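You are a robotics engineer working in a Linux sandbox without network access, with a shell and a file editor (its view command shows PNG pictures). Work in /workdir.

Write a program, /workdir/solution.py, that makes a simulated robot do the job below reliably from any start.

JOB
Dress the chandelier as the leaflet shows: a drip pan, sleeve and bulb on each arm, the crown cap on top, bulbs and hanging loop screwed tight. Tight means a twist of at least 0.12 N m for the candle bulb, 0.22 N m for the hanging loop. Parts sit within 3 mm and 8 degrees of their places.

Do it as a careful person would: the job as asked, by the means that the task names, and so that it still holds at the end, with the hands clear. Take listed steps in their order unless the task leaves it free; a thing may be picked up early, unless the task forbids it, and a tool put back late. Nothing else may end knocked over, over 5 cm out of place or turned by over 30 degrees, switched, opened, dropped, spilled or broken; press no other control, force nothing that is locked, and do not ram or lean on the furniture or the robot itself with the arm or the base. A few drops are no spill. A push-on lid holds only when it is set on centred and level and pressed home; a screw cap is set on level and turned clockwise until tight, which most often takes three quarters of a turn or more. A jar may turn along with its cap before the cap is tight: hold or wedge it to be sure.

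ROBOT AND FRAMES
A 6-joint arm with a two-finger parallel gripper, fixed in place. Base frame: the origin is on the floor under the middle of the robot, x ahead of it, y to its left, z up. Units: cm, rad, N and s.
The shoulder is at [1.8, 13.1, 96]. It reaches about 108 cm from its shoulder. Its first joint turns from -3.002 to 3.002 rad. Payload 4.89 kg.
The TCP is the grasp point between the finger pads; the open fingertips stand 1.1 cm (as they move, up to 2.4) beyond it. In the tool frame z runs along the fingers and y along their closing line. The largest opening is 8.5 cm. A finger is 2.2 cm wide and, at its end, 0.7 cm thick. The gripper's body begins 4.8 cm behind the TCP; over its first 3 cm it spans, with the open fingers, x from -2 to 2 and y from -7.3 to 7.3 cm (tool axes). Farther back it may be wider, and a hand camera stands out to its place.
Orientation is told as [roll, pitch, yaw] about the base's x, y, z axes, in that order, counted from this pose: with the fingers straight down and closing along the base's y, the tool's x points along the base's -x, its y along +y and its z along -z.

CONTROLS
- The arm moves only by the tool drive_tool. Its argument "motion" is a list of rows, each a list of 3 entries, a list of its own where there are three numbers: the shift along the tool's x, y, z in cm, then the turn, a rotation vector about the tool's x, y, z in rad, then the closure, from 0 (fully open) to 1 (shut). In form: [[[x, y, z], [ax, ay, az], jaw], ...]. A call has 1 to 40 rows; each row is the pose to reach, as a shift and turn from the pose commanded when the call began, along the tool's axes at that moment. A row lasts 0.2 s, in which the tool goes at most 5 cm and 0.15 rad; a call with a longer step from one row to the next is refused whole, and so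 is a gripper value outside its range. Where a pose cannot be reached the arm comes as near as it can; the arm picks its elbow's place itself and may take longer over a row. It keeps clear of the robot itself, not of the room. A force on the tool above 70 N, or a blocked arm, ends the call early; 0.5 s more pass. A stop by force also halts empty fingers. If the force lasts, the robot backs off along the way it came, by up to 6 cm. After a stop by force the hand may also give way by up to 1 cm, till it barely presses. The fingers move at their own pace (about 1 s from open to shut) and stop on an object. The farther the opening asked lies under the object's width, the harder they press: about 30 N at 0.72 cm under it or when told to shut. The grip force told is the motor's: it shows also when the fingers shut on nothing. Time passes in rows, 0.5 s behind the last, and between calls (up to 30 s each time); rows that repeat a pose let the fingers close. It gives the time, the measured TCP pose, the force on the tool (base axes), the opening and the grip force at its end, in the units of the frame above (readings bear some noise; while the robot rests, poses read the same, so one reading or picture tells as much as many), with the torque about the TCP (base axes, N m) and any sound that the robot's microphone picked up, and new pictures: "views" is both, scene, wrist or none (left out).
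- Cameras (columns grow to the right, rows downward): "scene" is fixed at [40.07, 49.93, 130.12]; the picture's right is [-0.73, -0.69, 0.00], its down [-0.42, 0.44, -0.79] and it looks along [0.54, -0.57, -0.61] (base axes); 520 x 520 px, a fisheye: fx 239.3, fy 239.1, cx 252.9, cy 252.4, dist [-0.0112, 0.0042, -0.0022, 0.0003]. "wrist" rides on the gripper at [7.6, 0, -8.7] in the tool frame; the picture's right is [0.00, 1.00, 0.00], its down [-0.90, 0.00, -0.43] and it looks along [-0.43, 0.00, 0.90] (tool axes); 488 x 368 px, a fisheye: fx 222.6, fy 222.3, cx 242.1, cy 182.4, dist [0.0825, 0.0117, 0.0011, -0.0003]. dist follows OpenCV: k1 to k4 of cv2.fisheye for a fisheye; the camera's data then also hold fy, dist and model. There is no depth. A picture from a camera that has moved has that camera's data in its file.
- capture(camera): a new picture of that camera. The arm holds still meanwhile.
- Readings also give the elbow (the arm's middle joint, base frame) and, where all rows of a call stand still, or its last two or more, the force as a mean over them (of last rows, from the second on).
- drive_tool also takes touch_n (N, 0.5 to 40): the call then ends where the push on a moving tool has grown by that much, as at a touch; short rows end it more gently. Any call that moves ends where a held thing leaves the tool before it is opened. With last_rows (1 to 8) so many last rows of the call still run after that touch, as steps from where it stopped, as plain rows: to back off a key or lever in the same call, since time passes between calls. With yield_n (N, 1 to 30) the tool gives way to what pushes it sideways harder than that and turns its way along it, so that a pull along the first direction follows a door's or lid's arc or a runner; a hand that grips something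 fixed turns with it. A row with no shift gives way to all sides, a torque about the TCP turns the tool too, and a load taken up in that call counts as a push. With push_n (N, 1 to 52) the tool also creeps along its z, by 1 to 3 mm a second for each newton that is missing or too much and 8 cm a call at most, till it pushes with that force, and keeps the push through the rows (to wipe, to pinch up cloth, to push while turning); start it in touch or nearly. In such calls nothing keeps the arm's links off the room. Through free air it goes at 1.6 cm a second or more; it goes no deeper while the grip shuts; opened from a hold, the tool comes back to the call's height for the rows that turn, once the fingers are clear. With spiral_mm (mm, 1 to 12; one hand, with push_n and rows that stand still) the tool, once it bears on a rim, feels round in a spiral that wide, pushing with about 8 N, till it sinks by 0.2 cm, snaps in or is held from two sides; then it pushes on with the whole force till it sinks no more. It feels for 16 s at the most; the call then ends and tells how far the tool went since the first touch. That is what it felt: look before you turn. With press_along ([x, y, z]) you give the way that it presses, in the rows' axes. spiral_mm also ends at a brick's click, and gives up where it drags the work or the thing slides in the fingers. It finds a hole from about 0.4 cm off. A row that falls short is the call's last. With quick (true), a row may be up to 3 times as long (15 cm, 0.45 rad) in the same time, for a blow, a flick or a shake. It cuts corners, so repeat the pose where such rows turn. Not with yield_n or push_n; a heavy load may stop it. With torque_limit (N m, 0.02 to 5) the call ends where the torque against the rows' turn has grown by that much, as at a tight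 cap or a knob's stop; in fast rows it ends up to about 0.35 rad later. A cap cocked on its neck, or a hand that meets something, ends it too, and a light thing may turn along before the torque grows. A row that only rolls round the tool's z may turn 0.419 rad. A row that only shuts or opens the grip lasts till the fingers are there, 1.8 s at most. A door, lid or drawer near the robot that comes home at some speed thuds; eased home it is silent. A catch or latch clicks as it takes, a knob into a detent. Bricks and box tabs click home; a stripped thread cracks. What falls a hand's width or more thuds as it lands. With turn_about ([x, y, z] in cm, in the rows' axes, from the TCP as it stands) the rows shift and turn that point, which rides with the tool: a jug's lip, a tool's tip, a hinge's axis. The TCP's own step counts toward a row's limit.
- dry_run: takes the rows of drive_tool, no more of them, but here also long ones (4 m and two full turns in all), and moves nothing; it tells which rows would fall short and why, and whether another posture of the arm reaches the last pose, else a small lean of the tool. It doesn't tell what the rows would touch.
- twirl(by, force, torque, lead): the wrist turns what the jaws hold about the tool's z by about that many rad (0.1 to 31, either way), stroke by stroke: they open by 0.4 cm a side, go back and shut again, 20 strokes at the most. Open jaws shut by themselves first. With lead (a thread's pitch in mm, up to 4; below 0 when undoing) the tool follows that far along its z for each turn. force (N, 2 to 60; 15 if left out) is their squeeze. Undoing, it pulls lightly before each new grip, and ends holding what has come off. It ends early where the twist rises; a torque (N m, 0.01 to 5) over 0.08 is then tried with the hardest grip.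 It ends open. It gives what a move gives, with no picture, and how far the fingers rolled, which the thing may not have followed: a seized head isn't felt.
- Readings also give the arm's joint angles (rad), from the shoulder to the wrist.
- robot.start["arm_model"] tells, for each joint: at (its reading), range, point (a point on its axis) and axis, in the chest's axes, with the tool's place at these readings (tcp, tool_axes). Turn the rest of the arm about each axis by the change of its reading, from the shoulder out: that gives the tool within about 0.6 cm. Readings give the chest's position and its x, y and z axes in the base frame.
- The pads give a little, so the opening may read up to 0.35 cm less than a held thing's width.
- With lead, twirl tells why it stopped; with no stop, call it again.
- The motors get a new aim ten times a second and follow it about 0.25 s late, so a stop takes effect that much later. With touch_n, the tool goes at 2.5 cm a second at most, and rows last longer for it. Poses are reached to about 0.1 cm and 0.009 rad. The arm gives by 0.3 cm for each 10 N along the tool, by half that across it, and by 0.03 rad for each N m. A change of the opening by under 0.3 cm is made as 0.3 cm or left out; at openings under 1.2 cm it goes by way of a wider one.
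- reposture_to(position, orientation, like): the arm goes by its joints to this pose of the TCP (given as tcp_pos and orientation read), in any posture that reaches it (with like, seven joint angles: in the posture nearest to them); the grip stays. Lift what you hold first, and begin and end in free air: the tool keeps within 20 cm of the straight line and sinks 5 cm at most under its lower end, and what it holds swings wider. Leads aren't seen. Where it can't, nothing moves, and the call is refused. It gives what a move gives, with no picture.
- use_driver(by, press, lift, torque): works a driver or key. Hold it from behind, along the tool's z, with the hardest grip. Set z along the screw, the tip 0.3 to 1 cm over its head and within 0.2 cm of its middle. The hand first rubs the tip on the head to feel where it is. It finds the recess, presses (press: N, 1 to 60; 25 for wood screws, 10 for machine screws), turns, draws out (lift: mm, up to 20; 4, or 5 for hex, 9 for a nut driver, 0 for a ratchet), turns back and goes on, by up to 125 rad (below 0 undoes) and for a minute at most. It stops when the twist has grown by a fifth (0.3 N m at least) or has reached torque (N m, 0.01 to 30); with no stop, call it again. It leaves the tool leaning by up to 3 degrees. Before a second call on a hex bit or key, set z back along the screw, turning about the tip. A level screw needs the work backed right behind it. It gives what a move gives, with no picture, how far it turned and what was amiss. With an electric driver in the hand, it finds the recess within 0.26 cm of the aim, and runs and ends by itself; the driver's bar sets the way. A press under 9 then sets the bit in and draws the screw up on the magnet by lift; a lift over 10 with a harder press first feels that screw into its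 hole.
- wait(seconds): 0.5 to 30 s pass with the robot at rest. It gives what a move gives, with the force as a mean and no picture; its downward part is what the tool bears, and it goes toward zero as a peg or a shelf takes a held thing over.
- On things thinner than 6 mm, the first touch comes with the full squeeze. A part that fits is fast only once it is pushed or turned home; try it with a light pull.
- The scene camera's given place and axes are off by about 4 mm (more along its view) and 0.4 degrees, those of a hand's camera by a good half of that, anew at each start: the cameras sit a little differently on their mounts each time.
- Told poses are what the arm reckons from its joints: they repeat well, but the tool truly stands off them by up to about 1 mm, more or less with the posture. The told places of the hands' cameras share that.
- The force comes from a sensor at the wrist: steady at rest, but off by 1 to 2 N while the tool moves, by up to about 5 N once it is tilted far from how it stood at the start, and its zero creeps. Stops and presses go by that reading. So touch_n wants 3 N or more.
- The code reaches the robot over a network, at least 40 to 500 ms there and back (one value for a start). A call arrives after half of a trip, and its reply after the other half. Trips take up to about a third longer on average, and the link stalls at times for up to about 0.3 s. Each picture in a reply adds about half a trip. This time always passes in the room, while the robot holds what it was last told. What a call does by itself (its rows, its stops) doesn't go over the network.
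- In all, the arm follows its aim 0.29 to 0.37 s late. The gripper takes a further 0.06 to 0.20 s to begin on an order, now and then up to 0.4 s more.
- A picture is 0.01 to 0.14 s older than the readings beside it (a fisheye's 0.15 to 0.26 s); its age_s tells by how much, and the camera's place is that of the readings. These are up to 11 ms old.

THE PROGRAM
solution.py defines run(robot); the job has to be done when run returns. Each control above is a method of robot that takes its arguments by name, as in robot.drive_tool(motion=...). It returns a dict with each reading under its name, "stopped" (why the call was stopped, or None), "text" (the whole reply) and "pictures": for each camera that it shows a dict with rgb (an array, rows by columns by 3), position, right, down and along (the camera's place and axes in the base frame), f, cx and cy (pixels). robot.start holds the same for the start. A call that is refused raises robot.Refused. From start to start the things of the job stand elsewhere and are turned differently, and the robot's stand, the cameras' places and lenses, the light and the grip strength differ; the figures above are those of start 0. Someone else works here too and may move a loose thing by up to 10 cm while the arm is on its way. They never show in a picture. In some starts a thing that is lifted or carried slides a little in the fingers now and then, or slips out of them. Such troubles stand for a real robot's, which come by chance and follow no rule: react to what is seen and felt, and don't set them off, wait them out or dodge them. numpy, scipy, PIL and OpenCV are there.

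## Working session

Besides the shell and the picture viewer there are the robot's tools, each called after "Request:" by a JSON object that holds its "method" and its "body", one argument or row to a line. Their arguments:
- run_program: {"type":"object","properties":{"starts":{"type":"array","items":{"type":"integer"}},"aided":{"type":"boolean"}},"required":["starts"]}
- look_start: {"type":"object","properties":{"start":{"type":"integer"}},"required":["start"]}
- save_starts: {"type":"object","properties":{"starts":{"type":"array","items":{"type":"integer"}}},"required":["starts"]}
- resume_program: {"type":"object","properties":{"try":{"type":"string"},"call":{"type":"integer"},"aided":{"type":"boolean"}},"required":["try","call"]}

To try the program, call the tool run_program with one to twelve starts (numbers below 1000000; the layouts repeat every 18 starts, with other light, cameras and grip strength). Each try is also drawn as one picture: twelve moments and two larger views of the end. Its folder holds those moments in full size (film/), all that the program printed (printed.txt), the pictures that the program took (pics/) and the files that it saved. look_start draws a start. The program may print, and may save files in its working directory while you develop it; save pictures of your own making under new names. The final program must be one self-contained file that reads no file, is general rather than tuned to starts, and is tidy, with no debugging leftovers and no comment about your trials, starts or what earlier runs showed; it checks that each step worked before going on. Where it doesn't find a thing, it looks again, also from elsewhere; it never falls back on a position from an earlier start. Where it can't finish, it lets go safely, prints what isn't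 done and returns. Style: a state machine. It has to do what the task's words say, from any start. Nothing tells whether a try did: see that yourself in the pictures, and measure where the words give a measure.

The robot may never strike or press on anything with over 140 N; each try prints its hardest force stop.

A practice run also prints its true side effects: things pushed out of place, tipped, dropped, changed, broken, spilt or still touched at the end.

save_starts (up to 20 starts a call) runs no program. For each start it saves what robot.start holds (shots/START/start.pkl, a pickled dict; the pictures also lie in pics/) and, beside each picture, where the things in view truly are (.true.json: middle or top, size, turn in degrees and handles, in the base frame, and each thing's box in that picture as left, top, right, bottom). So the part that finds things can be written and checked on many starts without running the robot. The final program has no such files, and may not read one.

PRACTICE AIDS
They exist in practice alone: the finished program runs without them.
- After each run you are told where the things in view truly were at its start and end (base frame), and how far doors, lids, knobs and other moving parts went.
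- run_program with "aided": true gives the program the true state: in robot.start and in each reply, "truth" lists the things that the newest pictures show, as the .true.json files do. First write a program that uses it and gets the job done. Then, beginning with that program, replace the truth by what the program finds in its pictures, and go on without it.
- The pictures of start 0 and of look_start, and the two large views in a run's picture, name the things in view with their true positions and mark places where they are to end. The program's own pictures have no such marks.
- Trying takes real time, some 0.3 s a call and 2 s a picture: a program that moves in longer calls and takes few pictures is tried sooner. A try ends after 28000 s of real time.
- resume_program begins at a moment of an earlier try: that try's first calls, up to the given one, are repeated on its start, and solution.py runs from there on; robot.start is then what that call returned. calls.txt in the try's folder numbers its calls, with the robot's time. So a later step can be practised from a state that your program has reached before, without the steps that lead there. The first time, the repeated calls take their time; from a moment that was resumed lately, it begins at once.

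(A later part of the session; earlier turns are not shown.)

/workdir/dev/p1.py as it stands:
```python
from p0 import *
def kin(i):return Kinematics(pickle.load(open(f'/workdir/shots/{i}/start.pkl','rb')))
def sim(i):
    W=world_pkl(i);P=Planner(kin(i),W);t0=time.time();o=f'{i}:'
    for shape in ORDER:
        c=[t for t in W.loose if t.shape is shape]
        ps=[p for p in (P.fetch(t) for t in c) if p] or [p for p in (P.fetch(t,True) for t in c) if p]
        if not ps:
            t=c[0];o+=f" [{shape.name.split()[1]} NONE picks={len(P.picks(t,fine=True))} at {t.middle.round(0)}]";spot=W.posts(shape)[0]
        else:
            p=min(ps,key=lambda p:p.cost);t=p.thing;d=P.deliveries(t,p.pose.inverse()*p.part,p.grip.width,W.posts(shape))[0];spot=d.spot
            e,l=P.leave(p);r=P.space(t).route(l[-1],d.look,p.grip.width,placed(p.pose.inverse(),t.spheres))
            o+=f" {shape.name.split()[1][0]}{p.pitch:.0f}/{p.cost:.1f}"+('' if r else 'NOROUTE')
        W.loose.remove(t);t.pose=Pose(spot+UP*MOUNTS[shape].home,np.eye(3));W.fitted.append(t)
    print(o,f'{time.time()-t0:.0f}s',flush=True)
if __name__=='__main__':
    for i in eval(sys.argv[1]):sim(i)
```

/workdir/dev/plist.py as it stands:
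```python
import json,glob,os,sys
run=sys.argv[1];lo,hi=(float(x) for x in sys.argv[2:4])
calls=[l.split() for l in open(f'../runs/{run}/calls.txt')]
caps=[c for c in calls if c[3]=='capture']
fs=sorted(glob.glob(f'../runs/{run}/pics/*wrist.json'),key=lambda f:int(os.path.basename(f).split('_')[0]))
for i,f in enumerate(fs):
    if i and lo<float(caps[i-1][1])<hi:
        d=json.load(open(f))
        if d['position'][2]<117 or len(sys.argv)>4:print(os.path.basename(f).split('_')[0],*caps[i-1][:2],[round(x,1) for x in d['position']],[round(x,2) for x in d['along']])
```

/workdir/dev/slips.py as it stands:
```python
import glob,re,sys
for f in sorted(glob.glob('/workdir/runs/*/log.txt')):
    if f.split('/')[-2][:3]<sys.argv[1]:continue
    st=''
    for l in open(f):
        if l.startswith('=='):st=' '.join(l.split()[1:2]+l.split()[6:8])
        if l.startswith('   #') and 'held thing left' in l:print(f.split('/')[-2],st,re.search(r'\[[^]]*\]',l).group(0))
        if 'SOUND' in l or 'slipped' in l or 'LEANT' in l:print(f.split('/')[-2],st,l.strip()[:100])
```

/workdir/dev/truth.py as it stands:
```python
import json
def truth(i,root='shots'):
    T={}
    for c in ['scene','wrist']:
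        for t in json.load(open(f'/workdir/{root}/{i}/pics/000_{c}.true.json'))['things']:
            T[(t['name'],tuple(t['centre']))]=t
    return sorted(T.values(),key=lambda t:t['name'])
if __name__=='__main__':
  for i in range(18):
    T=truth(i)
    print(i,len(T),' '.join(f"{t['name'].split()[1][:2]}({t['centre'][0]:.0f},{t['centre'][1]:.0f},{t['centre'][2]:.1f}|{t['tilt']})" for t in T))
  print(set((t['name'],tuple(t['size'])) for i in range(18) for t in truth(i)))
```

```bash
cd /workdir/dev; python3 slips.py 020 | grep -v SOUND | head -80; echo; python3 plist.py 056_start212 1900 2700 all | head -60
```

```text
021_start13 carry drip pan [85.39 33.41 86.14]
021_start9 insert candle bulb [68.38 49.04 98.51]
024_start0 grip candle bulb [ 54.02 -13.36  86.  ]
024_start0 carry candle bulb [50.98 -2.78 85.07]
024_start0 carry crown cap [ 63.85 -31.99  98.25]
024_start17 grip drip pan [ 80.63 -25.9   80.31]
024_start8 grip hanging loop [ 68.9  -32.14  78.81]
025_start24 finish hanging loop LEANT ] the forearm leant on something, up to 65 N chest position: [-0.02, 0 [-0.916, 1.332, 0.0, 0.
025_start24 finish hanging loop LEANT ] the forearm leant on something, up to 12 N chest position: [0.0, -0. [-0.916, 1.326, 0.0, 0.
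025_start24 finish hanging loop LEANT ] the forearm leant on something, up to 12 N chest position: [0.01, 0. [-0.915, 1.325, 0.0, 0.
025_start31 grip candle bulb [ 57.26 -14.86  80.62]
025_start31 carry drip pan [56.49 40.59 93.82]
026_start42 grip candle bulb [ 52.26 -85.62  77.89]
026_start42 grip candle bulb [ 52.56 -85.73  78.54]
026_start51 grip hanging loop [ 47.53 -54.46  77.33]
026_start51 grip hanging loop [ 48.52 -53.88  77.73]
027_start57 grip drip pan [53.61 23.45 79.32]
027_start66 grip drip pan [ 91.22 -36.41  84.21]
027_start69 grip hanging loop [ 52.39 -58.87  77.7 ]
027_start69 grip candle bulb [ 71.82 -45.89  80.3 ]
028_start56 grip crown cap [ 35.92 -44.32  78.75]
028_start56 grip drip pan [ 19.7  -47.7   89.69]
028_start56 grip drip pan [78.28 18.83 87.53]
028_start57 grip drip pan [ 65.6  -11.03  79.79]
028_start57 grip drip pan [60.97 58.64 81.28]
028_start59 grip drip pan [34.48 18.03 84.97]
028_start59 grip drip pan [28.85 27.56 89.78]
028_start59 carry drip pan [48.13 33.14 88.19]
030_start77 grip candle bulb [56.83  3.   82.72]
030_start77 carry drip pan [56.37 24.68 87.2 ]
030_start78 carry candle bulb [ 43.23 -84.8   81.87]
030_start87 grip hanging loop [ 54.04 -60.64  78.48]
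030_start87 grip drip pan [40.31 -9.22 78.71]
030_start89 grip candle sleeve [65.15 -5.1  85.82]
031_start82 grip candle sleeve [62.26 -7.82 82.23]
041_start50 grip candle bulb [ 79.88 -19.68  77.9 ]
041_start68 carry candle bulb [ 67.88 -24.09  88.26]
043_start12 carry drip pan [ 89.76 -42.31  87.42]
043_start140 grip candle bulb [ 73.65 -29.42  77.09]
043_start140 carry candle bulb [ 74.48 -22.13  96.48]
043_start140 grip drip pan [ 68.59 -57.44  79.23]
043_start15 grip hanging loop [63.05 -1.8  80.9 ]
043_start15 carry hanging loop [58.79 -3.59 89.9 ]
043_start68 grip candle bulb [ 70.78 -32.63  80.67]
046_start104 carry candle bulb [ 74.54 -16.18  97.83]
049_start2 grip candle bulb [ 38.48 -58.45  82.91]
051_start0 carry candle bulb [74.79 33.83 90.28]
051_start13 approach candle bulb LEANT ] the forearm leant on something, up to 36 N chest position: [-0.09, 0 [0.084, 1.154, 0.0, 0.7
051_start13 grip candle bulb LEANT ] the forearm leant on something, up to 61 N chest position: [-0.17, 0 [0.084, 1.157, 0.0, 0.7
051_start13 grip candle bulb LEANT ] the forearm leant on something, up to 67 N chest position: [-0.14, 0 [0.084, 1.159, 0.0, 0.7
051_start13 grip candle bulb LEANT ] the forearm leant on something, up to 63 N chest position: [0.0, 0.0 [0.08, 1.154, 0.0, 0.70
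051_start13 grip candle bulb LEANT ] the forearm leant on something, up to 22 N chest position: [0.0, 0.0 [0.086, 1.155, 0.0, 0.7
051_start13 grip candle bulb LEANT ] the forearm leant on something, up to 8 N chest position: [-0.01, 0. [0.086, 1.157, 0.0, 0.7
051_start13 grip candle bulb LEANT ] the forearm leant on something, up to 8 N chest position: [0.01, -0. [0.091, 1.098, 0.0, 0.7
051_start13 approach candle bulb LEANT ] the forearm leant on something, up to 12 N chest position: [0.0, 0.0 [0.084, 1.178, 0.0, 0.6
051_start13 grip candle bulb LEANT ] the forearm leant on something, up to 21 N chest position: [-0.01, 0 [0.084, 1.176, 0.0, 0.6
051_start13 grip candle bulb LEANT ] the forearm leant on something, up to 26 N chest position: [-0.02, 0 [0.086, 1.175, 0.0, 0.6
051_start13 grip candle bulb LEANT ] the forearm leant on something, up to 10 N chest position: [0.01, -0 [0.084, 1.129, 0.0, 0.6
051_start13 carry candle bulb [79.69 30.04 91.32]
051_start9 insert candle bulb [53.86 61.53 95.38]
052_start0 grip candle bulb [ 73.22 -11.24  81.03]
052_start0 grip drip pan [74.17 38.25 80.09]
052_start13 grip candle sleeve [64.8  22.25 85.39]
055_start15 grip hanging loop [ 46.55 -55.54  76.68]
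055_start15 recover hanging loop [ 46.31 -55.32  78.  ]
055_start15 grip hanging loop [ 51.62 -58.9   77.25]
055_start15 grip hanging loop [ 46.74 -55.02  77.1 ]
055_start15 carry hanging loop [ 64.16 -63.62  98.22]
055_start15 grip hanging loop [ 76.47 -73.82  77.1 ]
055_start33 grip hanging loop [ 53.36 -61.19  78.41]
055_start33 carry drip pan [ 59.79 -64.82  88.82]

789 729 2298.5 [85.0, -36.2, 105.0] [0.67, 0.36, -0.65]
795 734 2316.3 [72.0, -27.6, 96.3] [-0.13, -0.23, -0.96]
797 736 2323.4 [73.1, -26.3, 86.5] [-0.14, -0.23, -0.96]
805 744 2351.0 [86.2, -22.2, 115.0] [0.05, 0.26, -0.96]
812 751 2367.3 [85.9, -24.7, 114.6] [0.04, 0.25, -0.97]
816 755 2380.9 [72.2, -51.9, 88.6] [0.67, -0.14, -0.73]
818 757 2386.0 [73.9, -52.4, 82.9] [0.66, -0.13, -0.74]
827 766 2425.7 [72.0, 16.4, 118.1] [0.37, 0.09, -0.92]
829 768 2428.7 [74.0, 0.0, 118.0] [0.39, 0.0, -0.92]
832 770 2431.8 [71.9, -16.5, 118.1] [0.37, -0.09, -0.92]
834 772 2434.8 [66.0, -31.9, 118.1] [0.34, -0.18, -0.92]
836 774 2437.9 [56.6, -45.5, 118.2] [0.29, -0.25, -0.92]
839 777 2451.6 [50.6, 0.1, 118.2] [0.34, -0.0, -0.94]
842 780 2464.7 [65.9, 31.9, 117.9] [0.34, 0.17, -0.92]
844 782 2469.6 [72.5, 31.1, 117.3] [0.07, 0.47, -0.88]
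846 784 2477.5 [51.1, 36.6, 118.3] [0.33, -0.1, -0.94]
848 786 2480.9 [59.9, 21.8, 118.4] [0.28, -0.19, -0.94]
850 788 2488.8 [78.2, 12.9, 117.3] [0.19, 0.43, -0.88]
852 790 2492.1 [79.1, -6.4, 117.3] [0.29, 0.38, -0.88]
854 792 2500.1 [63.9, 5.2, 118.4] [0.21, -0.26, -0.94]
856 794 2503.6 [63.0, -11.9, 118.4] [0.12, -0.32, -0.94]
858 796 2511.6 [74.9, -25.0, 117.4] [0.38, 0.28, -0.88]
860 798 2514.9 [66.2, -42.0, 117.3] [0.44, 0.18, -0.88]
862 800 2523.3 [56.9, -28.1, 118.5] [0.03, -0.34, -0.94]
864 802 2531.8 [53.3, -56.1, 117.3] [0.47, 0.06, -0.88]
867 805 2544.9 [70.4, 1.5, 106.1] [0.31, -0.41, -0.86]
870 808 2553.3 [59.9, -23.1, 106.2] [0.52, 0.06, -0.85]
874 811 2564.9 [76.2, -44.7, 106.3] [0.2, 0.47, -0.86]
876 813 2582.0 [60.7, -40.2, 117.7] [0.24, 0.35, -0.9]
878 815 2585.3 [69.2, -24.8, 117.7] [0.15, 0.41, -0.9]
880 817 2588.5 [73.6, -7.6, 117.7] [0.02, 0.43, -0.9]
882 819 2591.8 [73.1, 10.1, 117.8] [-0.08, 0.42, -0.9]
884 821 2595.0 [68.3, 27.1, 117.7] [-0.19, 0.39, -0.9]
887 824 2609.2 [53.6, 6.6, 118.4] [0.03, -0.34, -0.94]
890 827 2623.3 [48.4, -53.1, 117.5] [0.32, 0.29, -0.9]
892 829 2650.5 [56.5, -45.4, 118.1] [0.29, -0.26, -0.92]
894 831 2653.6 [66.0, -31.9, 118.0] [0.34, -0.18, -0.92]
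896 833 2656.6 [72.0, -16.5, 118.1] [0.37, -0.09, -0.92]
898 835 2659.7 [73.9, -0.1, 118.1] [0.39, 0.0, -0.92]
900 837 2662.7 [71.9, 16.4, 118.0] [0.38, 0.09, -0.92]
902 839 2665.8 [66.0, 31.8, 118.1] [0.34, 0.18, -0.92]
905 842 2678.9 [50.5, -0.1, 118.4] [0.34, 0.01, -0.94]
907 844 2686.1 [63.9, 5.2, 118.4] [0.21, -0.27, -0.94]
909 846 2693.9 [79.0, -6.3, 117.3] [0.3, 0.37, -0.88]
912 848 2697.0 [78.1, 12.8, 117.4] [0.19, 0.44, -0.88]
```

```bash
cd /workdir/dev; md5sum ../solution.py; sed -n 752,770p ../runs/056_start212/calls.txt; echo; python3 plist.py 056_start174 0 1300 | head -120
```

```text
6a1e9af4f387ab8e453b9d48b3246f37  ../solution.py
752 2370.3 s drive_tool
753 2377.6 s drive_tool
754 2380.7 s drive_tool
755 2380.9 s capture
756 2385.8 s drive_tool
757 2386.0 s capture
758 2387.4 s drive_tool
759 2389.5 s drive_tool
760 2393.2 s drive_tool
761 2402.1 s drive_tool
762 2411.0 s drive_tool
763 2415.4 s drive_tool
764 2423.2 s drive_tool
765 2425.5 s drive_tool
766 2425.7 s capture
767 2428.5 s drive_tool
768 2428.7 s capture
769 2431.5 s drive_tool
770 2431.8 s capture

047 35 109.1 [66.2, -47.4, 98.3] [0.24, 0.22, -0.95]
050 37 116.2 [65.1, -45.5, 87.5] [0.23, 0.22, -0.95]
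065 48 158.2 [27.7, -74.0, 93.9] [-0.18, 0.27, -0.95]
070 52 185.7 [43.3, -50.5, 93.9] [0.21, 0.37, -0.9]
073 54 191.8 [43.1, -50.5, 85.0] [0.22, 0.38, -0.9]
081 61 211.6 [68.3, -40.4, 103.5] [0.15, 0.4, -0.9]
090 68 228.4 [67.1, -43.7, 99.8] [0.15, 0.41, -0.9]
095 72 259.7 [82.9, -37.2, 89.1] [0.57, 0.1, -0.81]
097 74 264.2 [83.8, -37.0, 83.7] [0.57, 0.1, -0.82]
105 80 287.5 [44.6, -37.5, 102.3] [0.57, 0.1, -0.82]
113 87 304.2 [39.9, -38.4, 98.5] [0.59, 0.1, -0.8]
119 92 352.7 [66.2, -55.3, 92.8] [-0.03, -0.09, -1.0]
121 94 357.4 [66.8, -53.4, 87.3] [-0.03, -0.09, -1.0]
130 101 380.8 [69.8, -56.7, 105.8] [-0.02, 0.1, -1.0]
137 108 398.1 [70.1, -59.2, 101.6] [-0.01, 0.09, -1.0]
167 135 509.0 [88.9, -21.2, 94.4] [0.45, -0.37, -0.81]
169 137 513.1 [89.6, -21.8, 89.5] [0.44, -0.37, -0.81]
172 140 519.0 [89.6, -21.8, 95.6] [0.44, -0.37, -0.81]
219 182 666.6 [92.9, -45.3, 92.8] [-0.02, 0.1, -0.99]
221 184 671.2 [92.7, -47.4, 87.2] [-0.01, 0.09, -1.0]
289 248 850.3 [80.8, -29.6, 106.1] [-0.4, -0.33, -0.86]
292 251 860.3 [55.9, -19.7, 106.2] [0.07, -0.51, -0.85]
295 253 866.5 [34.8, -36.6, 106.2] [0.48, -0.19, -0.86]
297 255 874.6 [38.8, -63.2, 106.2] [0.41, 0.32, -0.86]
300 258 886.4 [62.9, -66.2, 117.0] [-0.08, 0.51, -0.85]
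330 286 990.6 [92.3, -45.4, 92.9] [-0.02, 0.1, -1.0]
392 345 1163.1 [81.0, -29.6, 106.4] [-0.41, -0.32, -0.86]
395 348 1173.2 [55.8, -19.8, 106.1] [0.09, -0.51, -0.85]
397 350 1179.5 [34.9, -36.6, 106.3] [0.48, -0.19, -0.86]
399 352 1187.6 [38.7, -63.0, 106.3] [0.41, 0.32, -0.85]
402 355 1199.3 [62.8, -66.0, 117.0] [-0.08, 0.51, -0.86]
```

```bash
cd /workdir/dev; cat src/10_head.py; cat patch.py; cat build.sh; cat sheet.py
```

```text
"""Dresses a four-light chandelier: drip pans, sleeves, bulbs, crown cap, hanging loop, in the leaflet's order.

The wrist camera surveys the table and calibrates itself on the chandelier. Each part is then measured, picked,
measured again in the hand, put on and checked; bulbs and loop are turned until the wrist feels them tight.
Lengths are in cm, angles in rad, all in the base frame unless a name says otherwise.
"""
import copy
import itertools
import math
from collections import namedtuple
from dataclasses import dataclass, field

import cv2
import numpy as np
from scipy.spatial import cKDTree
from scipy.spatial.transform import Rotation

UP = np.array([0., 0., 1.])
TABLE = 74.0


# ---------------------------------------------------------------- geometry

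def unit(v):
    return v / np.linalg.norm(v, axis=-1, keepdims=True)


def heading(angle):
    return np.array([math.cos(angle), math.sin(angle), 0.])


def bearing(v):
    return math.atan2(v[1], v[0])


def turn(vector):
    return Rotation.from_rotvec(vector).as_matrix()


def turn_of(matrix):
    return Rotation.from_matrix(matrix).as_rotvec()


def axes(z, x):
    """The frame with this z axis whose x axis is nearest to x."""
    z = unit(np.asarray(z, float))
    x = unit(x - z * (x @ z))
    return np.column_stack([x, np.cross(z, x), z])


def shortest_turn(a, b):
    """The rotation that takes direction a to direction b."""
    normal = np.cross(a, b)
    sine = np.linalg.norm(normal)
    return turn(normal / max(sine, 1e-9) * math.atan2(sine, a @ b))


def hand_axes(azimuth, tilt=0., roll=0.):
    """Tool axes: the camera looks toward azimuth, the fingers swing that way by tilt, and the jaws slope by roll."""
    angles = np.stack(np.broadcast_arrays(roll, -tilt, azimuth), -1)
    return Rotation.from_euler('xyz', angles).as_matrix() * (-1, 1, -1)


class Pose(namedtuple('Pose', 'p R')):
    """A place p and axes R (as columns), or a whole array of them."""

    @staticmethod
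    def stack(poses):
        return Pose(np.array([a.p for a in poses]), np.array([a.R for a in poses]))

    def at(self, index):
        return Pose(self.p[index], self.R[index])

    def __mul__(self, other):
        return Pose(self.p + (self.R @ other.p[..., None])[..., 0], self.R @ other.R)

    def inverse(self):
        return Pose(-self.R.T @ self.p, self.R.T)

    def apply(self, points):
        return points @ self.R.T + self.p

    def moved(self, shift):
        p = self.p + shift
        return Pose(p, np.broadcast_to(self.R, p.shape + (3,)).copy())

    def turned(self, rotation, about):
        return Pose(about + rotation @ (self.p - about), rotation @ self.R)

    def blend(self, other, share):
        return Pose(self.p + share * (other.p - self.p), self.R @ turn(share * turn_of(self.R.T @ other.R)))

    def gap(self, other):
        """Distance and angle to another pose."""
        return np.linalg.norm(other.p - self.p), np.linalg.norm(turn_of(self.R.T @ other.R))


def along(poses, step, angle):
    """The straight legs between poses, cut into pieces no longer than step and angle; without the first pose."""
    cut = []
    for a, b in zip(poses, poses[1:]):
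        distance, swing = a.gap(b)
        n = max(1, math.ceil(distance / step), math.ceil(swing / angle))
        cut += [a.blend(b, i / n) for i in range(1, n)] + [b]
    return cut


def nearest(poses, pose):
    """The index of the one among poses that is most like pose."""
    return int(np.argmin([np.dot(a.gap(pose), (1, 10)) for a in poses]))


class Kinematics:
    """Closed-form model of the six-joint arm, sized from the robot's own description."""
    LIVE = [0, 1, 3, 4, 5, 6]
    # The number and radius of the spheres along upper arm, elbow, both flanks of the forearm and the wrist housings.
    LINKS = [(6, 7.), (2, 7.), (11, 6.4), (13, 6.4), (5, 4.7), (6, 4.7), (6, 4.5)]
    RADII = np.concatenate([[radius] * count for count, radius in LINKS])
    NEAR_HAND = np.s_[28:34]        # those of them that the hand and its camera can fold back onto

    def __init__(self, start):
        model = start['arm_model']
        point, axis = np.array(model['point'])[self.LIVE], np.array(model['axis'])[self.LIVE]
        self.low, self.high = np.array(model['range'])[self.LIVE].T
        self.origin = np.array(start['chest position']) + point[0]

        def across(v):
            return np.linalg.norm(v - axis[1] * (v @ axis[1]))
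        wrist = point[4] + axis[4] * ((point[5] - point[4]) @ axis[4])
        self.upper, self.fore = across(point[2] - point[1]), across(point[3] - point[2])
        self.side = (wrist - point[0]) @ axis[1]
        self.link = across(wrist - point[3])
        self.hand = np.linalg.norm(np.array(model['tcp']) - wrist)

    def chain(self, q):
        """For joint angles (n, 6): the tool's poses, and the centres (n, m, 3) of the spheres that enclose the arm."""
        zero = np.zeros(len(q))
        out = np.stack([np.cos(q[:, 0]), np.sin(q[:, 0]), zero], 1)
        side = np.stack([-out[:, 1], out[:, 0], zero], 1)

        def lean(a):
            return out * np.sin(a)[:, None] + UP * np.cos(a)[:, None]
        pitch = q[:, 1] + q[:, 2] - q[:, 3]
        elbow = self.origin + self.upper * lean(q[:, 1])
        end = elbow + self.fore * lean(q[:, 1] + q[:, 2])
        link = lean(pitch + np.pi / 2)
        knee = end + self.side * side
        wrist = knee + self.link * link
        z = lean(pitch + np.pi) * np.sin(q[:, 4:5]) + side * np.cos(q[:, 4:5])
        x = -link * np.cos(q[:, 5:]) - np.cross(z, link) * np.sin(q[:, 5:])
        links = [((self.origin + elbow) / 2 + 13.8 * side, elbow + 13.8 * side), (elbow + 10 * side, elbow + 4 * side),
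                 (elbow - .3 * side, end - .3 * side - 3.5 * unit(end - elbow)),
                 (elbow + .6 * side, end + .6 * side + 1.4 * unit(end - elbow)), (end, knee),
                 (knee - 3.5 * link, wrist), (wrist - 3.5 * z, wrist + 12 * z)]
        centres = np.hstack([np.linspace(a, b, count, axis=1) for (a, b), (count, _) in zip(links, self.LINKS)])
        return Pose(wrist + self.hand * z, np.stack([x, np.cross(z, x), z], 2)), centres

    def solve(self, poses):
        """Joint angles (n, 6) for poses, and how far (rad) each stays from limits and singular postures."""
        p, R = poses.p.reshape(-1, 3), poses.R.reshape(-1, 3, 3)
        x, z = R[:, :, 0], R[:, :, 2]
        w = p - self.hand * z - self.origin
        flat = np.maximum(np.hypot(w[:, 0], w[:, 1]), self.side + 1e-6)
        q1 = np.arctan2(w[:, 1], w[:, 0]) - np.arcsin(self.side / flat)
        out = np.stack([np.cos(q1), np.sin(q1), 0 * q1], 1)
        q5 = np.arccos(np.clip(z[:, 1] * out[:, 0] - z[:, 0] * out[:, 1], -1, 1))
        pitch = np.arctan2(-(z * out).sum(1), -z[:, 2])
        link = out * np.cos(pitch)[:, None] - UP * np.sin(pitch)[:, None]
        q6 = np.arctan2(-(x * np.cross(z, link)).sum(1), -(x * link).sum(1))
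        w = w - self.link * link
        r, h = (w * out).sum(1), w[:, 2]
        bend = (r * r + h * h - self.upper ** 2 - self.fore ** 2) / (2 * self.upper * self.fore)
        q3 = np.arccos(np.clip(bend, -1, 1))
        q2 = np.arctan2(r, h) - np.arctan2(self.fore * np.sin(q3), self.upper + self.fore * np.cos(q3))
        q = np.stack([q1, q2, q3, q2 + q3 - pitch, q5, q6], 1)
        slack = np.minimum(q - self.low, self.high - q).min(1) - .04
        return q, np.minimum.reduce([slack, q3 - .15, 2.55 - q3, q5 - .35, np.pi - .35 - q5])

    def outward(self, point):
        """The azimuth in which the arm points when the hand is over this point."""
        w = point[:2] - self.origin[:2]
        return bearing(w) - math.asin(min(1., self.side / np.linalg.norm(w)))




# ================= development only
import pickle, sys, time, traceback
np.set_printoptions(precision=2, suppress=True, linewidth=250)
_log = open('log.txt', 'w'); _rec = []; _S = dict(pic=0, call=0, state='', truth=None, clock=0, job=None)
def L(*a): print(*a, file=_log, flush=True)
class _Robot:
    def __init__(s, r): s.r, s.start, s.Refused = r, r.start, r.Refused
    def __getattr__(s, n):
        def f(**k):
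            rep = getattr(s.r, n)(**k); _S['call'] += 1; _S['rep'] = rep
            if rep.get('truth'): _S['truth'] = rep['truth']
            if 'clock' in rep: _S['clock'] = rep['clock']
            if 'leant' in rep.get('text', ''): L('   LEANT', rep['text'][rep['text'].index('leant') - 14:][:70].replace(chr(10), ' '), rep['joint angles'])
            if rep.get('sound'): L('   SOUND', rep['sound'])
            if n == 'capture': _S['pic'] += 1; _S['picture'] = rep['pictures']['wrist']
            return rep
        return f
def _truth(name, p):
    c = [t for t in _S['truth'] or [] if t['name'] == name]
    if not c: return ''
    t = min(c, key=lambda t: np.linalg.norm(t['centre'] - p)); return f"T{t['centre']} {t['yaw']} {t['tilt']} d={t['centre'] - p}"
_MID = {'drip pan': .8, 'candle sleeve': 3.55, 'candle bulb': 4.85, 'crown cap': .75, 'hanging loop': 3.}
_send = Arm.send
def send(self, poses, **k):
    ok = _send(self, poses, **k)
    L(f"   #{_S['call']} n{len(poses)}", *[a[:6] for a in k if a != 'press_along'], self.pose.p, 'e', self.pose.p - poses[-1].p, (1000 * turn_of(self.pose.R @ poses[-1].R.T)).round().astype(int), 'F', self.force, 'T', self.torque, 'w', self.opening, self.squeeze, (self.stopped or '').replace('stopped in ','')[:50])
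    return ok
Arm.send = send
def _logged(name, function, get):
    def f(*a, **k):
        r = function(*a, **k); shape, pose = get(*a); m = UP * _MID.get(shape.name, 0)
        L(f"   {name} pic{_S['pic']} {shape.name} match {r.match:.2f} seen {r.seen:.2f} at", r.pose.apply(m), 'moved', r.pose.p - pose.p, np.degrees(turn_of(r.pose.R @ pose.R.T)).round(1), _truth(shape.name, r.pose.apply(m)))
        if _rec: _rec[-1]['fits'].append((shape.name, tuple(pose), tuple(r.pose)))
        return r
    return f
fit_in_hand = _logged('hand', fit_in_hand, lambda s, p, *a: (s, p))
World.measure_nearby = _logged('near', World.measure_nearby, lambda w, t, *a: (t.shape, t.pose))
World.measure_on_post = _logged('post', World.measure_on_post, lambda w, t, *a: (t.shape, t.pose))
_look = Job.look
def look(self):
    v = _look(self); p = dict(_S['picture']); p['rgb'] = cv2.imencode('.png', p['rgb'])[1]
    _rec.append(dict(pic=p, state=_S['state'], tool=tuple(self.arm.pose), w=self.arm.opening, seat=tuple(self.seat), blue=v.blue, fits=[], truth=_S['truth'], call=_S['call'],
                     table=self.world.table and (tuple(self.world.table), self.world.half), held=self.held and tuple(self.held), things=[(t.shape.name, tuple(t.pose)) for t in self.world.things()]))
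    return v
Job.look = look
def _wrap(n):
    state = getattr(Job, n)
    def step(self):
        _S['state'] = n; t = time.process_time()
        L(f"== {n} call {_S['call']} clock {_S['clock']}", self.thing.shape.name if self.thing else '', f'fitted {len(self.world.fitted)}', f'turns {self.turns:.2f} arc {len(self.arc.p)} tilt {np.degrees(np.arccos(min(1, -self.arc.R[0, 2, 2]))):.0f}' if n == 'stroke' else '')
        if n == 'approach': p = self.pick; L(f'   pick aside={self.aside} cost {p.cost:.1f} h {p.grip.frame.p[2]} w {p.grip.width} pitch {p.pitch:.0f} open {p.opening:.1f} at', p.thing.middle)
        try: r = state(self)
        except Exception as e:
            L('!! MISHAP', n, repr(e)); _S['mis'] = _S.get('mis', 0) + 1
            if _S['mis'] >= PATIENCE: self.setbacks = 99
            raise
        if n == 'survey':
            L('   seat', self.seat.p, 1000 * turn_of(self.seat.R), 'chandelier', self.world.chandelier.pose.p, 'loose', len(self.world.loose), 'pics', _S['pic'], 'awkward', [(t.shape.name, t.middle) for t in self.awkward])
        if n == 'study': t_ = self.thing; L('   studied', t_.pose.apply(UP * _MID[t_.shape.name]), np.degrees(np.arccos(t_.pose.R[2, 2])).round(), _truth(t_.shape.name, t_.middle))
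        if n == 'stroke' and not self.thing.slack: L(f'   TIGHT turns {self.turns:.2f}')
        if time.process_time() - t > 3: L(f'   cpu {time.process_time() - t:.0f}')
        return r
    step.__name__ = n; setattr(Job, n, step)
for _n in 'survey choose approach study grip tow carry set_down align insert check embrace stroke recover finish'.split(): _wrap(_n)
def run(robot):
    try: Job(_Robot(robot)).run()
    except Exception: L(traceback.format_exc()); print(traceback.format_exc()[-600:])
    pickle.dump(_rec, open('rec.pkl', 'wb'))
#!/bin/bash
cd /workdir/dev
python3 - "$@" <<'P'
import glob,sys
s='\n\n\n'.join(open(f).read().strip('\n') for f in sorted(glob.glob('src/*.py')))+'\n'
if len(sys.argv)>1:s+=open('patch.py').read()+f'PATIENCE = {sys.argv[1]}\n'
open('../solution.py','w').write(s);compile(s,'s','exec');print(s.count('\n'),'lines')
P
import cv2, numpy as np, sys
def sheet(items,out='/tmp/a.png',cols=4):
    ims=[]
    for run,n in items:
        im=cv2.imread(f'/workdir/runs/{run}/pics/{n:03d}_wrist.png')
        cv2.putText(im,f'{run[9:]}:{n}',(180,360),0,0.8,(0,255,255),2)
        ims.append(im)
    while len(ims)%cols: ims.append(np.zeros_like(ims[0]))
    cv2.imwrite(out,np.vstack([np.hstack(ims[i:i+cols]) for i in range(0,len(ims),cols)]))
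if __name__=='__main__':sheet(eval(sys.argv[1]),*sys.argv[2:3])
```

```bash
cd /workdir/dev; sed -n 180,196p ../runs/056_start174/calls.txt; ls ../runs/056_start174/pics | grep png | sed -n 60,100p | tr '\n' ' '; echo; ls ../runs/056_start212/pics | grep png | awk -F_ '$1>810 && $1<840' | tr '\n' ' '; python3 sheet.py "[('056_start174',219),('056_start174',221),('056_start174',330),('056_start174',289),('056_start212',816),('056_start212',818),('056_start212',827),('056_start212',829)]"
```

```text
180 663.8 s drive_tool
181 666.5 s drive_tool
182 666.6 s capture
183 671.1 s drive_tool
184 671.2 s capture
185 672.6 s drive_tool
186 674.5 s drive_tool
187 678.0 s drive_tool
188 682.3 s drive_tool
189 690.7 s drive_tool
190 692.6 s drive_tool
191 692.7 s capture
192 695.3 s drive_tool
193 695.4 s capture
194 703.9 s drive_tool
195 705.6 s drive_tool
196 705.7 s capture
1074_wrist.png 1076_wrist.png 1078_wrist.png 1082_wrist.png 1084_wrist.png 1086_wrist.png 1088_wrist.png 1090_wrist.png 1092_wrist.png 1094_wrist.png 1096_wrist.png 1098_wrist.png 1100_wrist.png 1102_wrist.png 1104_wrist.png 1106_wrist.png 1108_wrist.png 1111_wrist.png 1113_wrist.png 1115_wrist.png 1117_wrist.png 1119_wrist.png 1121_wrist.png 1123_wrist.png 1125_wrist.png 1127_wrist.png 1129_wrist.png 1134_wrist.png 1136_wrist.png 1138_wrist.png 113_wrist.png 1141_wrist.png 1143_wrist.png 1146_wrist.png 1148_wrist.png 1150_wrist.png 1153_wrist.png 1156_wrist.png 1158_wrist.png 1160_wrist.png 1164_wrist.png 
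812_wrist.png 816_wrist.png 818_wrist.png 827_wrist.png 829_wrist.png 832_wrist.png 834_wrist.png 836_wrist.png 839_wrist.png 
```

View /tmp/a.png

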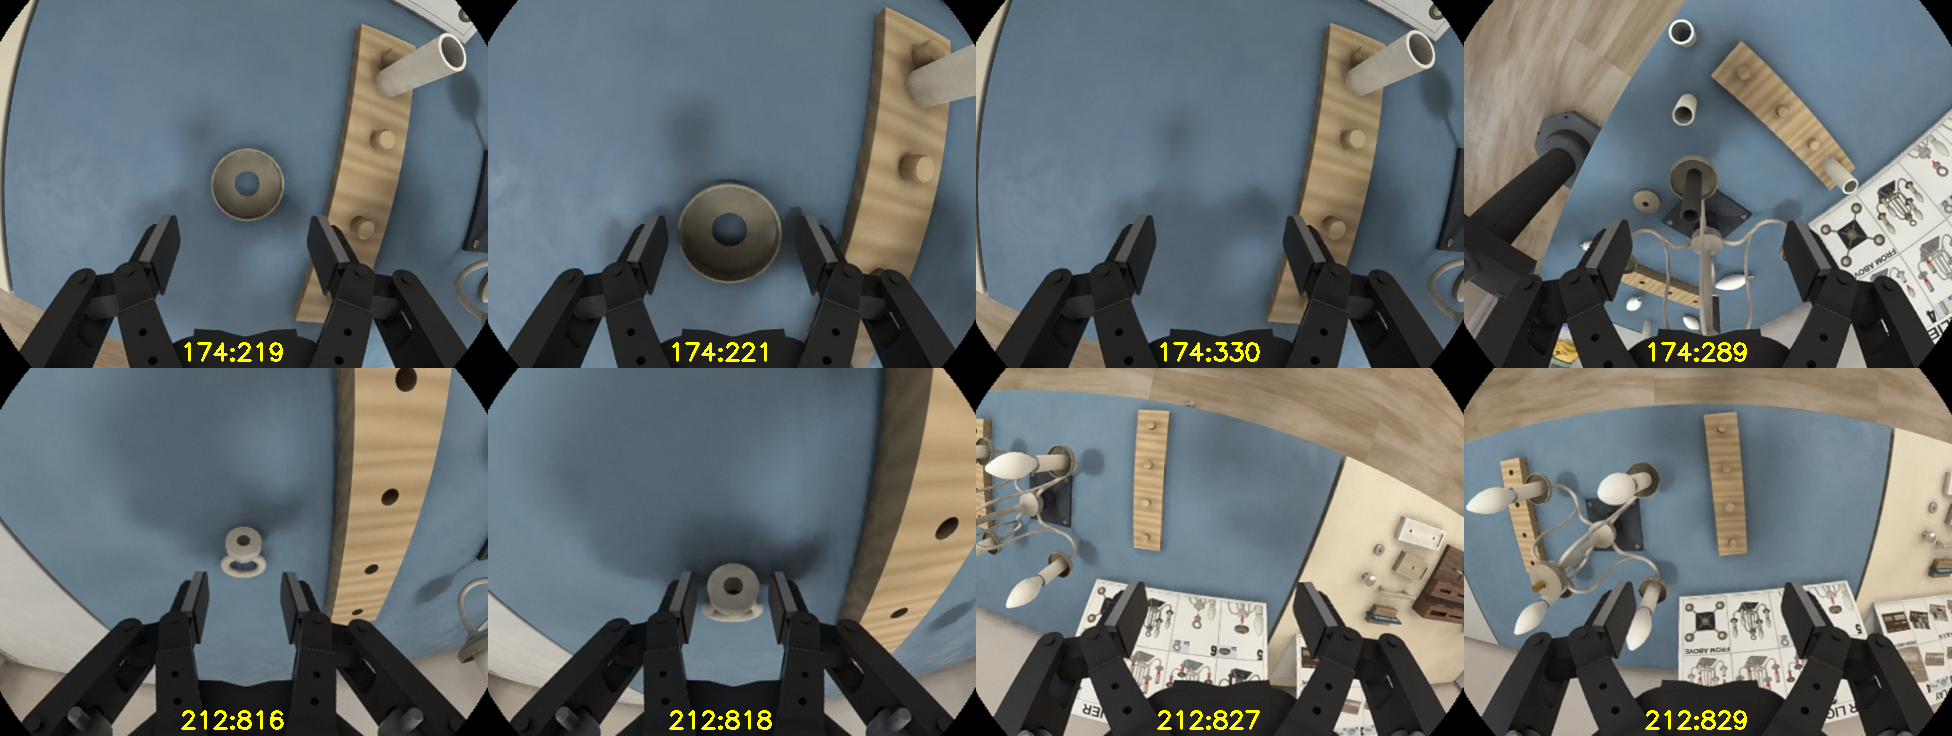

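```bash
cd /workdir/dev; cat s2.py; cat par.sh; cat p0.py; cat lib.py | head -60; ls
```

```text
from p1 import *
def dry(i,seed=0,W=None):
    W=W or world_pkl(i);W.chance=np.random.default_rng(seed);K=kin(i);J=Job.__new__(Job);J.world,J.kinematics,J.planner=W,K,Planner(K,W);J.setbacks=0
    t0=time.time();J.awkward=[t for t in W.loose if J.planner.cornered(t)];o=f'{i}.{seed}:';T=W.table.inverse();lay=[]
    while True:
        try:r=J.choose()
        except Mishap as e:o+=f' !!{e}';break
        if r==J.finish:break
        p,t=J.pick,J.thing;held=p.pose.inverse()*p.part;n=t.shape.name.split()[1][0];t.pose=p.part
        if J.towing:far,pts=J.towing;far.pose=far.pose.moved(pts[-2]-pts[0]);o+=' TOW'
        if J.aside:
            d=J.planner.set_downs(t,held,p.grip.width)[0];a=T.apply(t.middle)[:2].round();t.pose=d.release*held;t.pose=t.pose.moved(UP*(TABLE-t.lowest))
            c=J.planner.cornered(t)
            o+=f" [{n}{a} {p.cost:.1f} >{T.apply(t.middle)[:2].round()} {d.cost:.1f}{' CORN' if c else ''}]";J.awkward=[x for x in J.awkward if x is not t]
            if J.towing:J.awkward=[t for t in W.loose if J.planner.cornered(t)]
        else:
            d=J.planner.deliveries(t,held,p.grip.width)[0];W.put_on(t,d.spot,np.eye(3));t.slack=False;J.setbacks=0;o+=f" {n}{p.cost:.1f}"
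    print(o,f'fitted {len(W.fitted)} {time.time()-t0:.0f}s',flush=True)
if __name__=='__main__':
    for i in eval(sys.argv[1]):dry(*i) if isinstance(i,tuple) else dry(i)
#!/bin/bash
export OMP_NUM_THREADS=1 OPENBLAS_NUM_THREADS=1
timeout 560 python3 $1 "${2:-range(0,18,2)}" > o1.txt 2>&1 & timeout 560 python3 $1 "${3:-range(1,18,2)}" > o2.txt 2>&1; wait; cat o1.txt o2.txt
from lib import *
SH={s.name:s for s in (PAN,SLEEVE,BULB,CAP,LOOP,CHANDELIER,BLOCK,BOARD,LEAFLET)}
def world_pkl(i):
    c,f,l,t,h=pickle.load(open(f'/workdir/data/world{i}.pkl','rb'));W=World()
    g=lambda ts:[Thing(SH[n],Pose(p,R)) for n,p,R in ts]
    W.chandelier=g(c)[0];W.furnishings=g(f);W.loose=g(l);W.table=Pose(*t);W.half=h
    if i==10:W.loose.append(Thing(SLEEVE,Pose(np.array([59.8,-1.1,74.]),np.eye(3))))
    if i==14:W.loose.append(Thing(SLEEVE,Pose(np.array([78.1,3.,75.15]),np.eye(3))))
    return W
def top(W,k=4.4,extra=None):
    im=np.full((int(80*k),int(128*k),3),255,np.uint8);T=W.table.inverse()
    f=lambda p:(int((p[0]+64)*k*16),int((40-p[1])*k*16))
    cv2.rectangle(im,f((-60,-35)),f((60,35)),(220,190,160),-1,8,4)
    col={PAN:(40,90,140),SLEEVE:(0,160,0),BULB:(255,255,255),CAP:(0,0,255),LOOP:(255,0,255),CHANDELIER:(0,0,0),BLOCK:(100,170,210),BOARD:(130,200,240),LEAFLET:(180,180,180)}
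    for t in W.furnishings+W.loose+W.fitted+[W.chandelier]:
        for s in placed(T,t.spheres):cv2.circle(im,f(s),int(s[3]*k*16),col[t.shape],-1,cv2.LINE_AA,4)
    for r in (60,80,90):cv2.circle(im,f(T.apply(np.array([6,0,74.]))),int(r*k*16),(0,200,255),1,cv2.LINE_AA,4)
    return im
if __name__=='__main__':
    mont([top(world_pkl(i)) for i in range(18)],'m.png',3,1)
import glob,pickle,sys,time
sys.path.insert(0,'/workdir/dev')
for f in sorted(glob.glob('/workdir/dev/src/*.py')):exec(compile(open(f).read(),f,'exec'))
from truth import truth
from mont import mont
np.set_printoptions(precision=3,suppress=True,linewidth=220)
def load(path,skip=0):
    S=pickle.load(open(path,'rb'))[skip:];V=[];blue=None
    for s in S:
        v=View(s,blue,Pose(s['tcp'],s['R']) if 'scene' not in str(s['tag']) else None,s.get('w',8.5));v.raw=s['rgb'];v.tag=s['tag'];V.append(v)
        if v.tool is not None:blue=v.blue
    return V
def survey(i):return load(f'/workdir/data/survey{i}.pkl',2)
def draw(v,items=(),spheres=None,k=2,mask=None):
    im=cv2.resize(v.raw[:,:,::-1],None,fx=k,fy=k,interpolation=cv2.INTER_CUBIC)
    if mask is not None:im[cv2.resize(mask,None,fx=k,fy=k,interpolation=cv2.INTER_NEAREST)==0,2]=110
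    for shape,pose,col in items:
        p=v.outline(shape,pose)[0]
        for u in np.rint((v.pixels(p)+.5)*k-.5).astype(int):
            if 0<=u[0]<im.shape[1] and 0<=u[1]<im.shape[0]:im[u[1],u[0]]=col
    if spheres is not None:
        for s in spheres:
            u=(v.pixels(s[:3])+.5)*k-.5;cv2.circle(im,(int(u[0]*16),int(u[1]*16)),int(16*k*s[3]*v.focal[0]/np.linalg.norm(s[:3]-v.camera.p)),(0,255,0),1,cv2.LINE_AA,4)
    return im

KIND={'pan':PAN,'sleeve':SLEEVE,'cap':CAP,'bulb':BULB,'loop':LOOP}
def rect(v,o,u,w,ur,wr,res=.03,grid=1):
    a,b=np.meshgrid(np.arange(*ur,res),np.arange(wr[1],wr[0],-res))
    im=cv2.remap(v.raw[:,:,::-1].copy(),v.pixels(o+a[...,None]*u+b[...,None]*w).astype(np.float32),None,cv2.INTER_CUBIC)
    f=lambda x,y:(int(round((x-ur[0])/res)),int(round((wr[1]-y)/res)))
    for x in np.arange(math.ceil(ur[0]),ur[1],grid):
        for y in np.arange(math.ceil(wr[0]),wr[1],grid):cv2.circle(im,f(x,y),1,(0,0,255) if x%5==0 or y%5==0 else (0,255,255),-1)
    return im,f
MID={'drip pan':.8,'candle sleeve':3.55,'candle bulb':4.85,'crown cap':.75,'hanging loop':3.}

def world_of(i):
    V=survey(i);W=World();assert W.find_chandelier(V)
    f,seat=calibrate(W.chandelier.pose,V);W.chandelier.pose=f.pose;W.find_furnishings(V)
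    return V,W,not W.find_parts(V,False)
a1.py
base.py
build.sh
bundle.py
c1.py
cam.py
cross.pkl
drops.py
e1.py
e10.py
e11.py
e12.py
e13.py
e14.py
e15.py
e16.py
e17.py
e2.py
e3.py
e4.py
e5.py
e6.py
e7.py
e8.py
e9.py
e_survey.py
ed.py
f1.py
f2.py
f3.py
f4.py
f5.py
f6.py
f7.py
g1.py
g2.py
g3.py
g4.py
g5.py
g6.py
h1.py
h2.py
inhand.py
k1.py
k2.py
k3.py
k4.py
k5.py
kin.py
lib.py
lint.py
m.png
m2.png
mis.py
mock0.py
mont.py
n1.py
o1.txt
o2.txt
odd.py
p0.py
p1.py
p2.py
p3.py
p4.py
p5.py
p6.py
p7.py
par.sh
patch.py
patch2.py
patch3.py
patch4.py
patch5.py
patch6.py
patch7.py
patch8.py
pics.py
plist.py
probe.py
q1.py
q10.py
q11.py
q12.py
q2.py
q3.py
q4.py
q5.py
q6.py
q7.py
q8.py
q9.py
r1.py
r2.py
r3.py
r4.py
r5.py
r6.py
r7.py
r8.py
rec.py
s1.py
s1.txt
s2.py
s2.txt
s2_after.txt
s2_before.txt
sc.py
sc2.py
sheet.py
sheet_scene0.png
sheet_scene1.png
sheet_wrist0.png
sheet_wrist1.png
shots.py
slips.py
solution_033.py
solution_035.py
solution_037.py
solution_042.py
solution_047.py
solution_050.py
solution_052.py
solution_053.py
solution_055.py
src
src_021
src_025
src_027
src_028
src_029
src_031
src_033
src_035
src_037
src_042
src_043
src_047
src_050
src_051
src_052
src_053
st1.py
survey_prog.py
synth.py
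t.py
t1.py
t2.py
t3.py
t4.py
t5.py
t6.py
t7.py
tidy1.py
tm.py
truth.py
u1.py
u2.py
u3.py
u4.py
u5.py
u6.py
u7.py
u8.py
v1.py
w.sh
w1.py
w1.txt
w2.py
w2.txt
w3.py
w4.py
w4.txt
w5.py
x1.py
x1.txt
x10.py
x11.py
x12.py
x13.py
x2.py
x2.txt
x3.py
x4.py
x5.py
x6.py
x7.py
x8.py
x9.py
y1.txt
y2.txt
```

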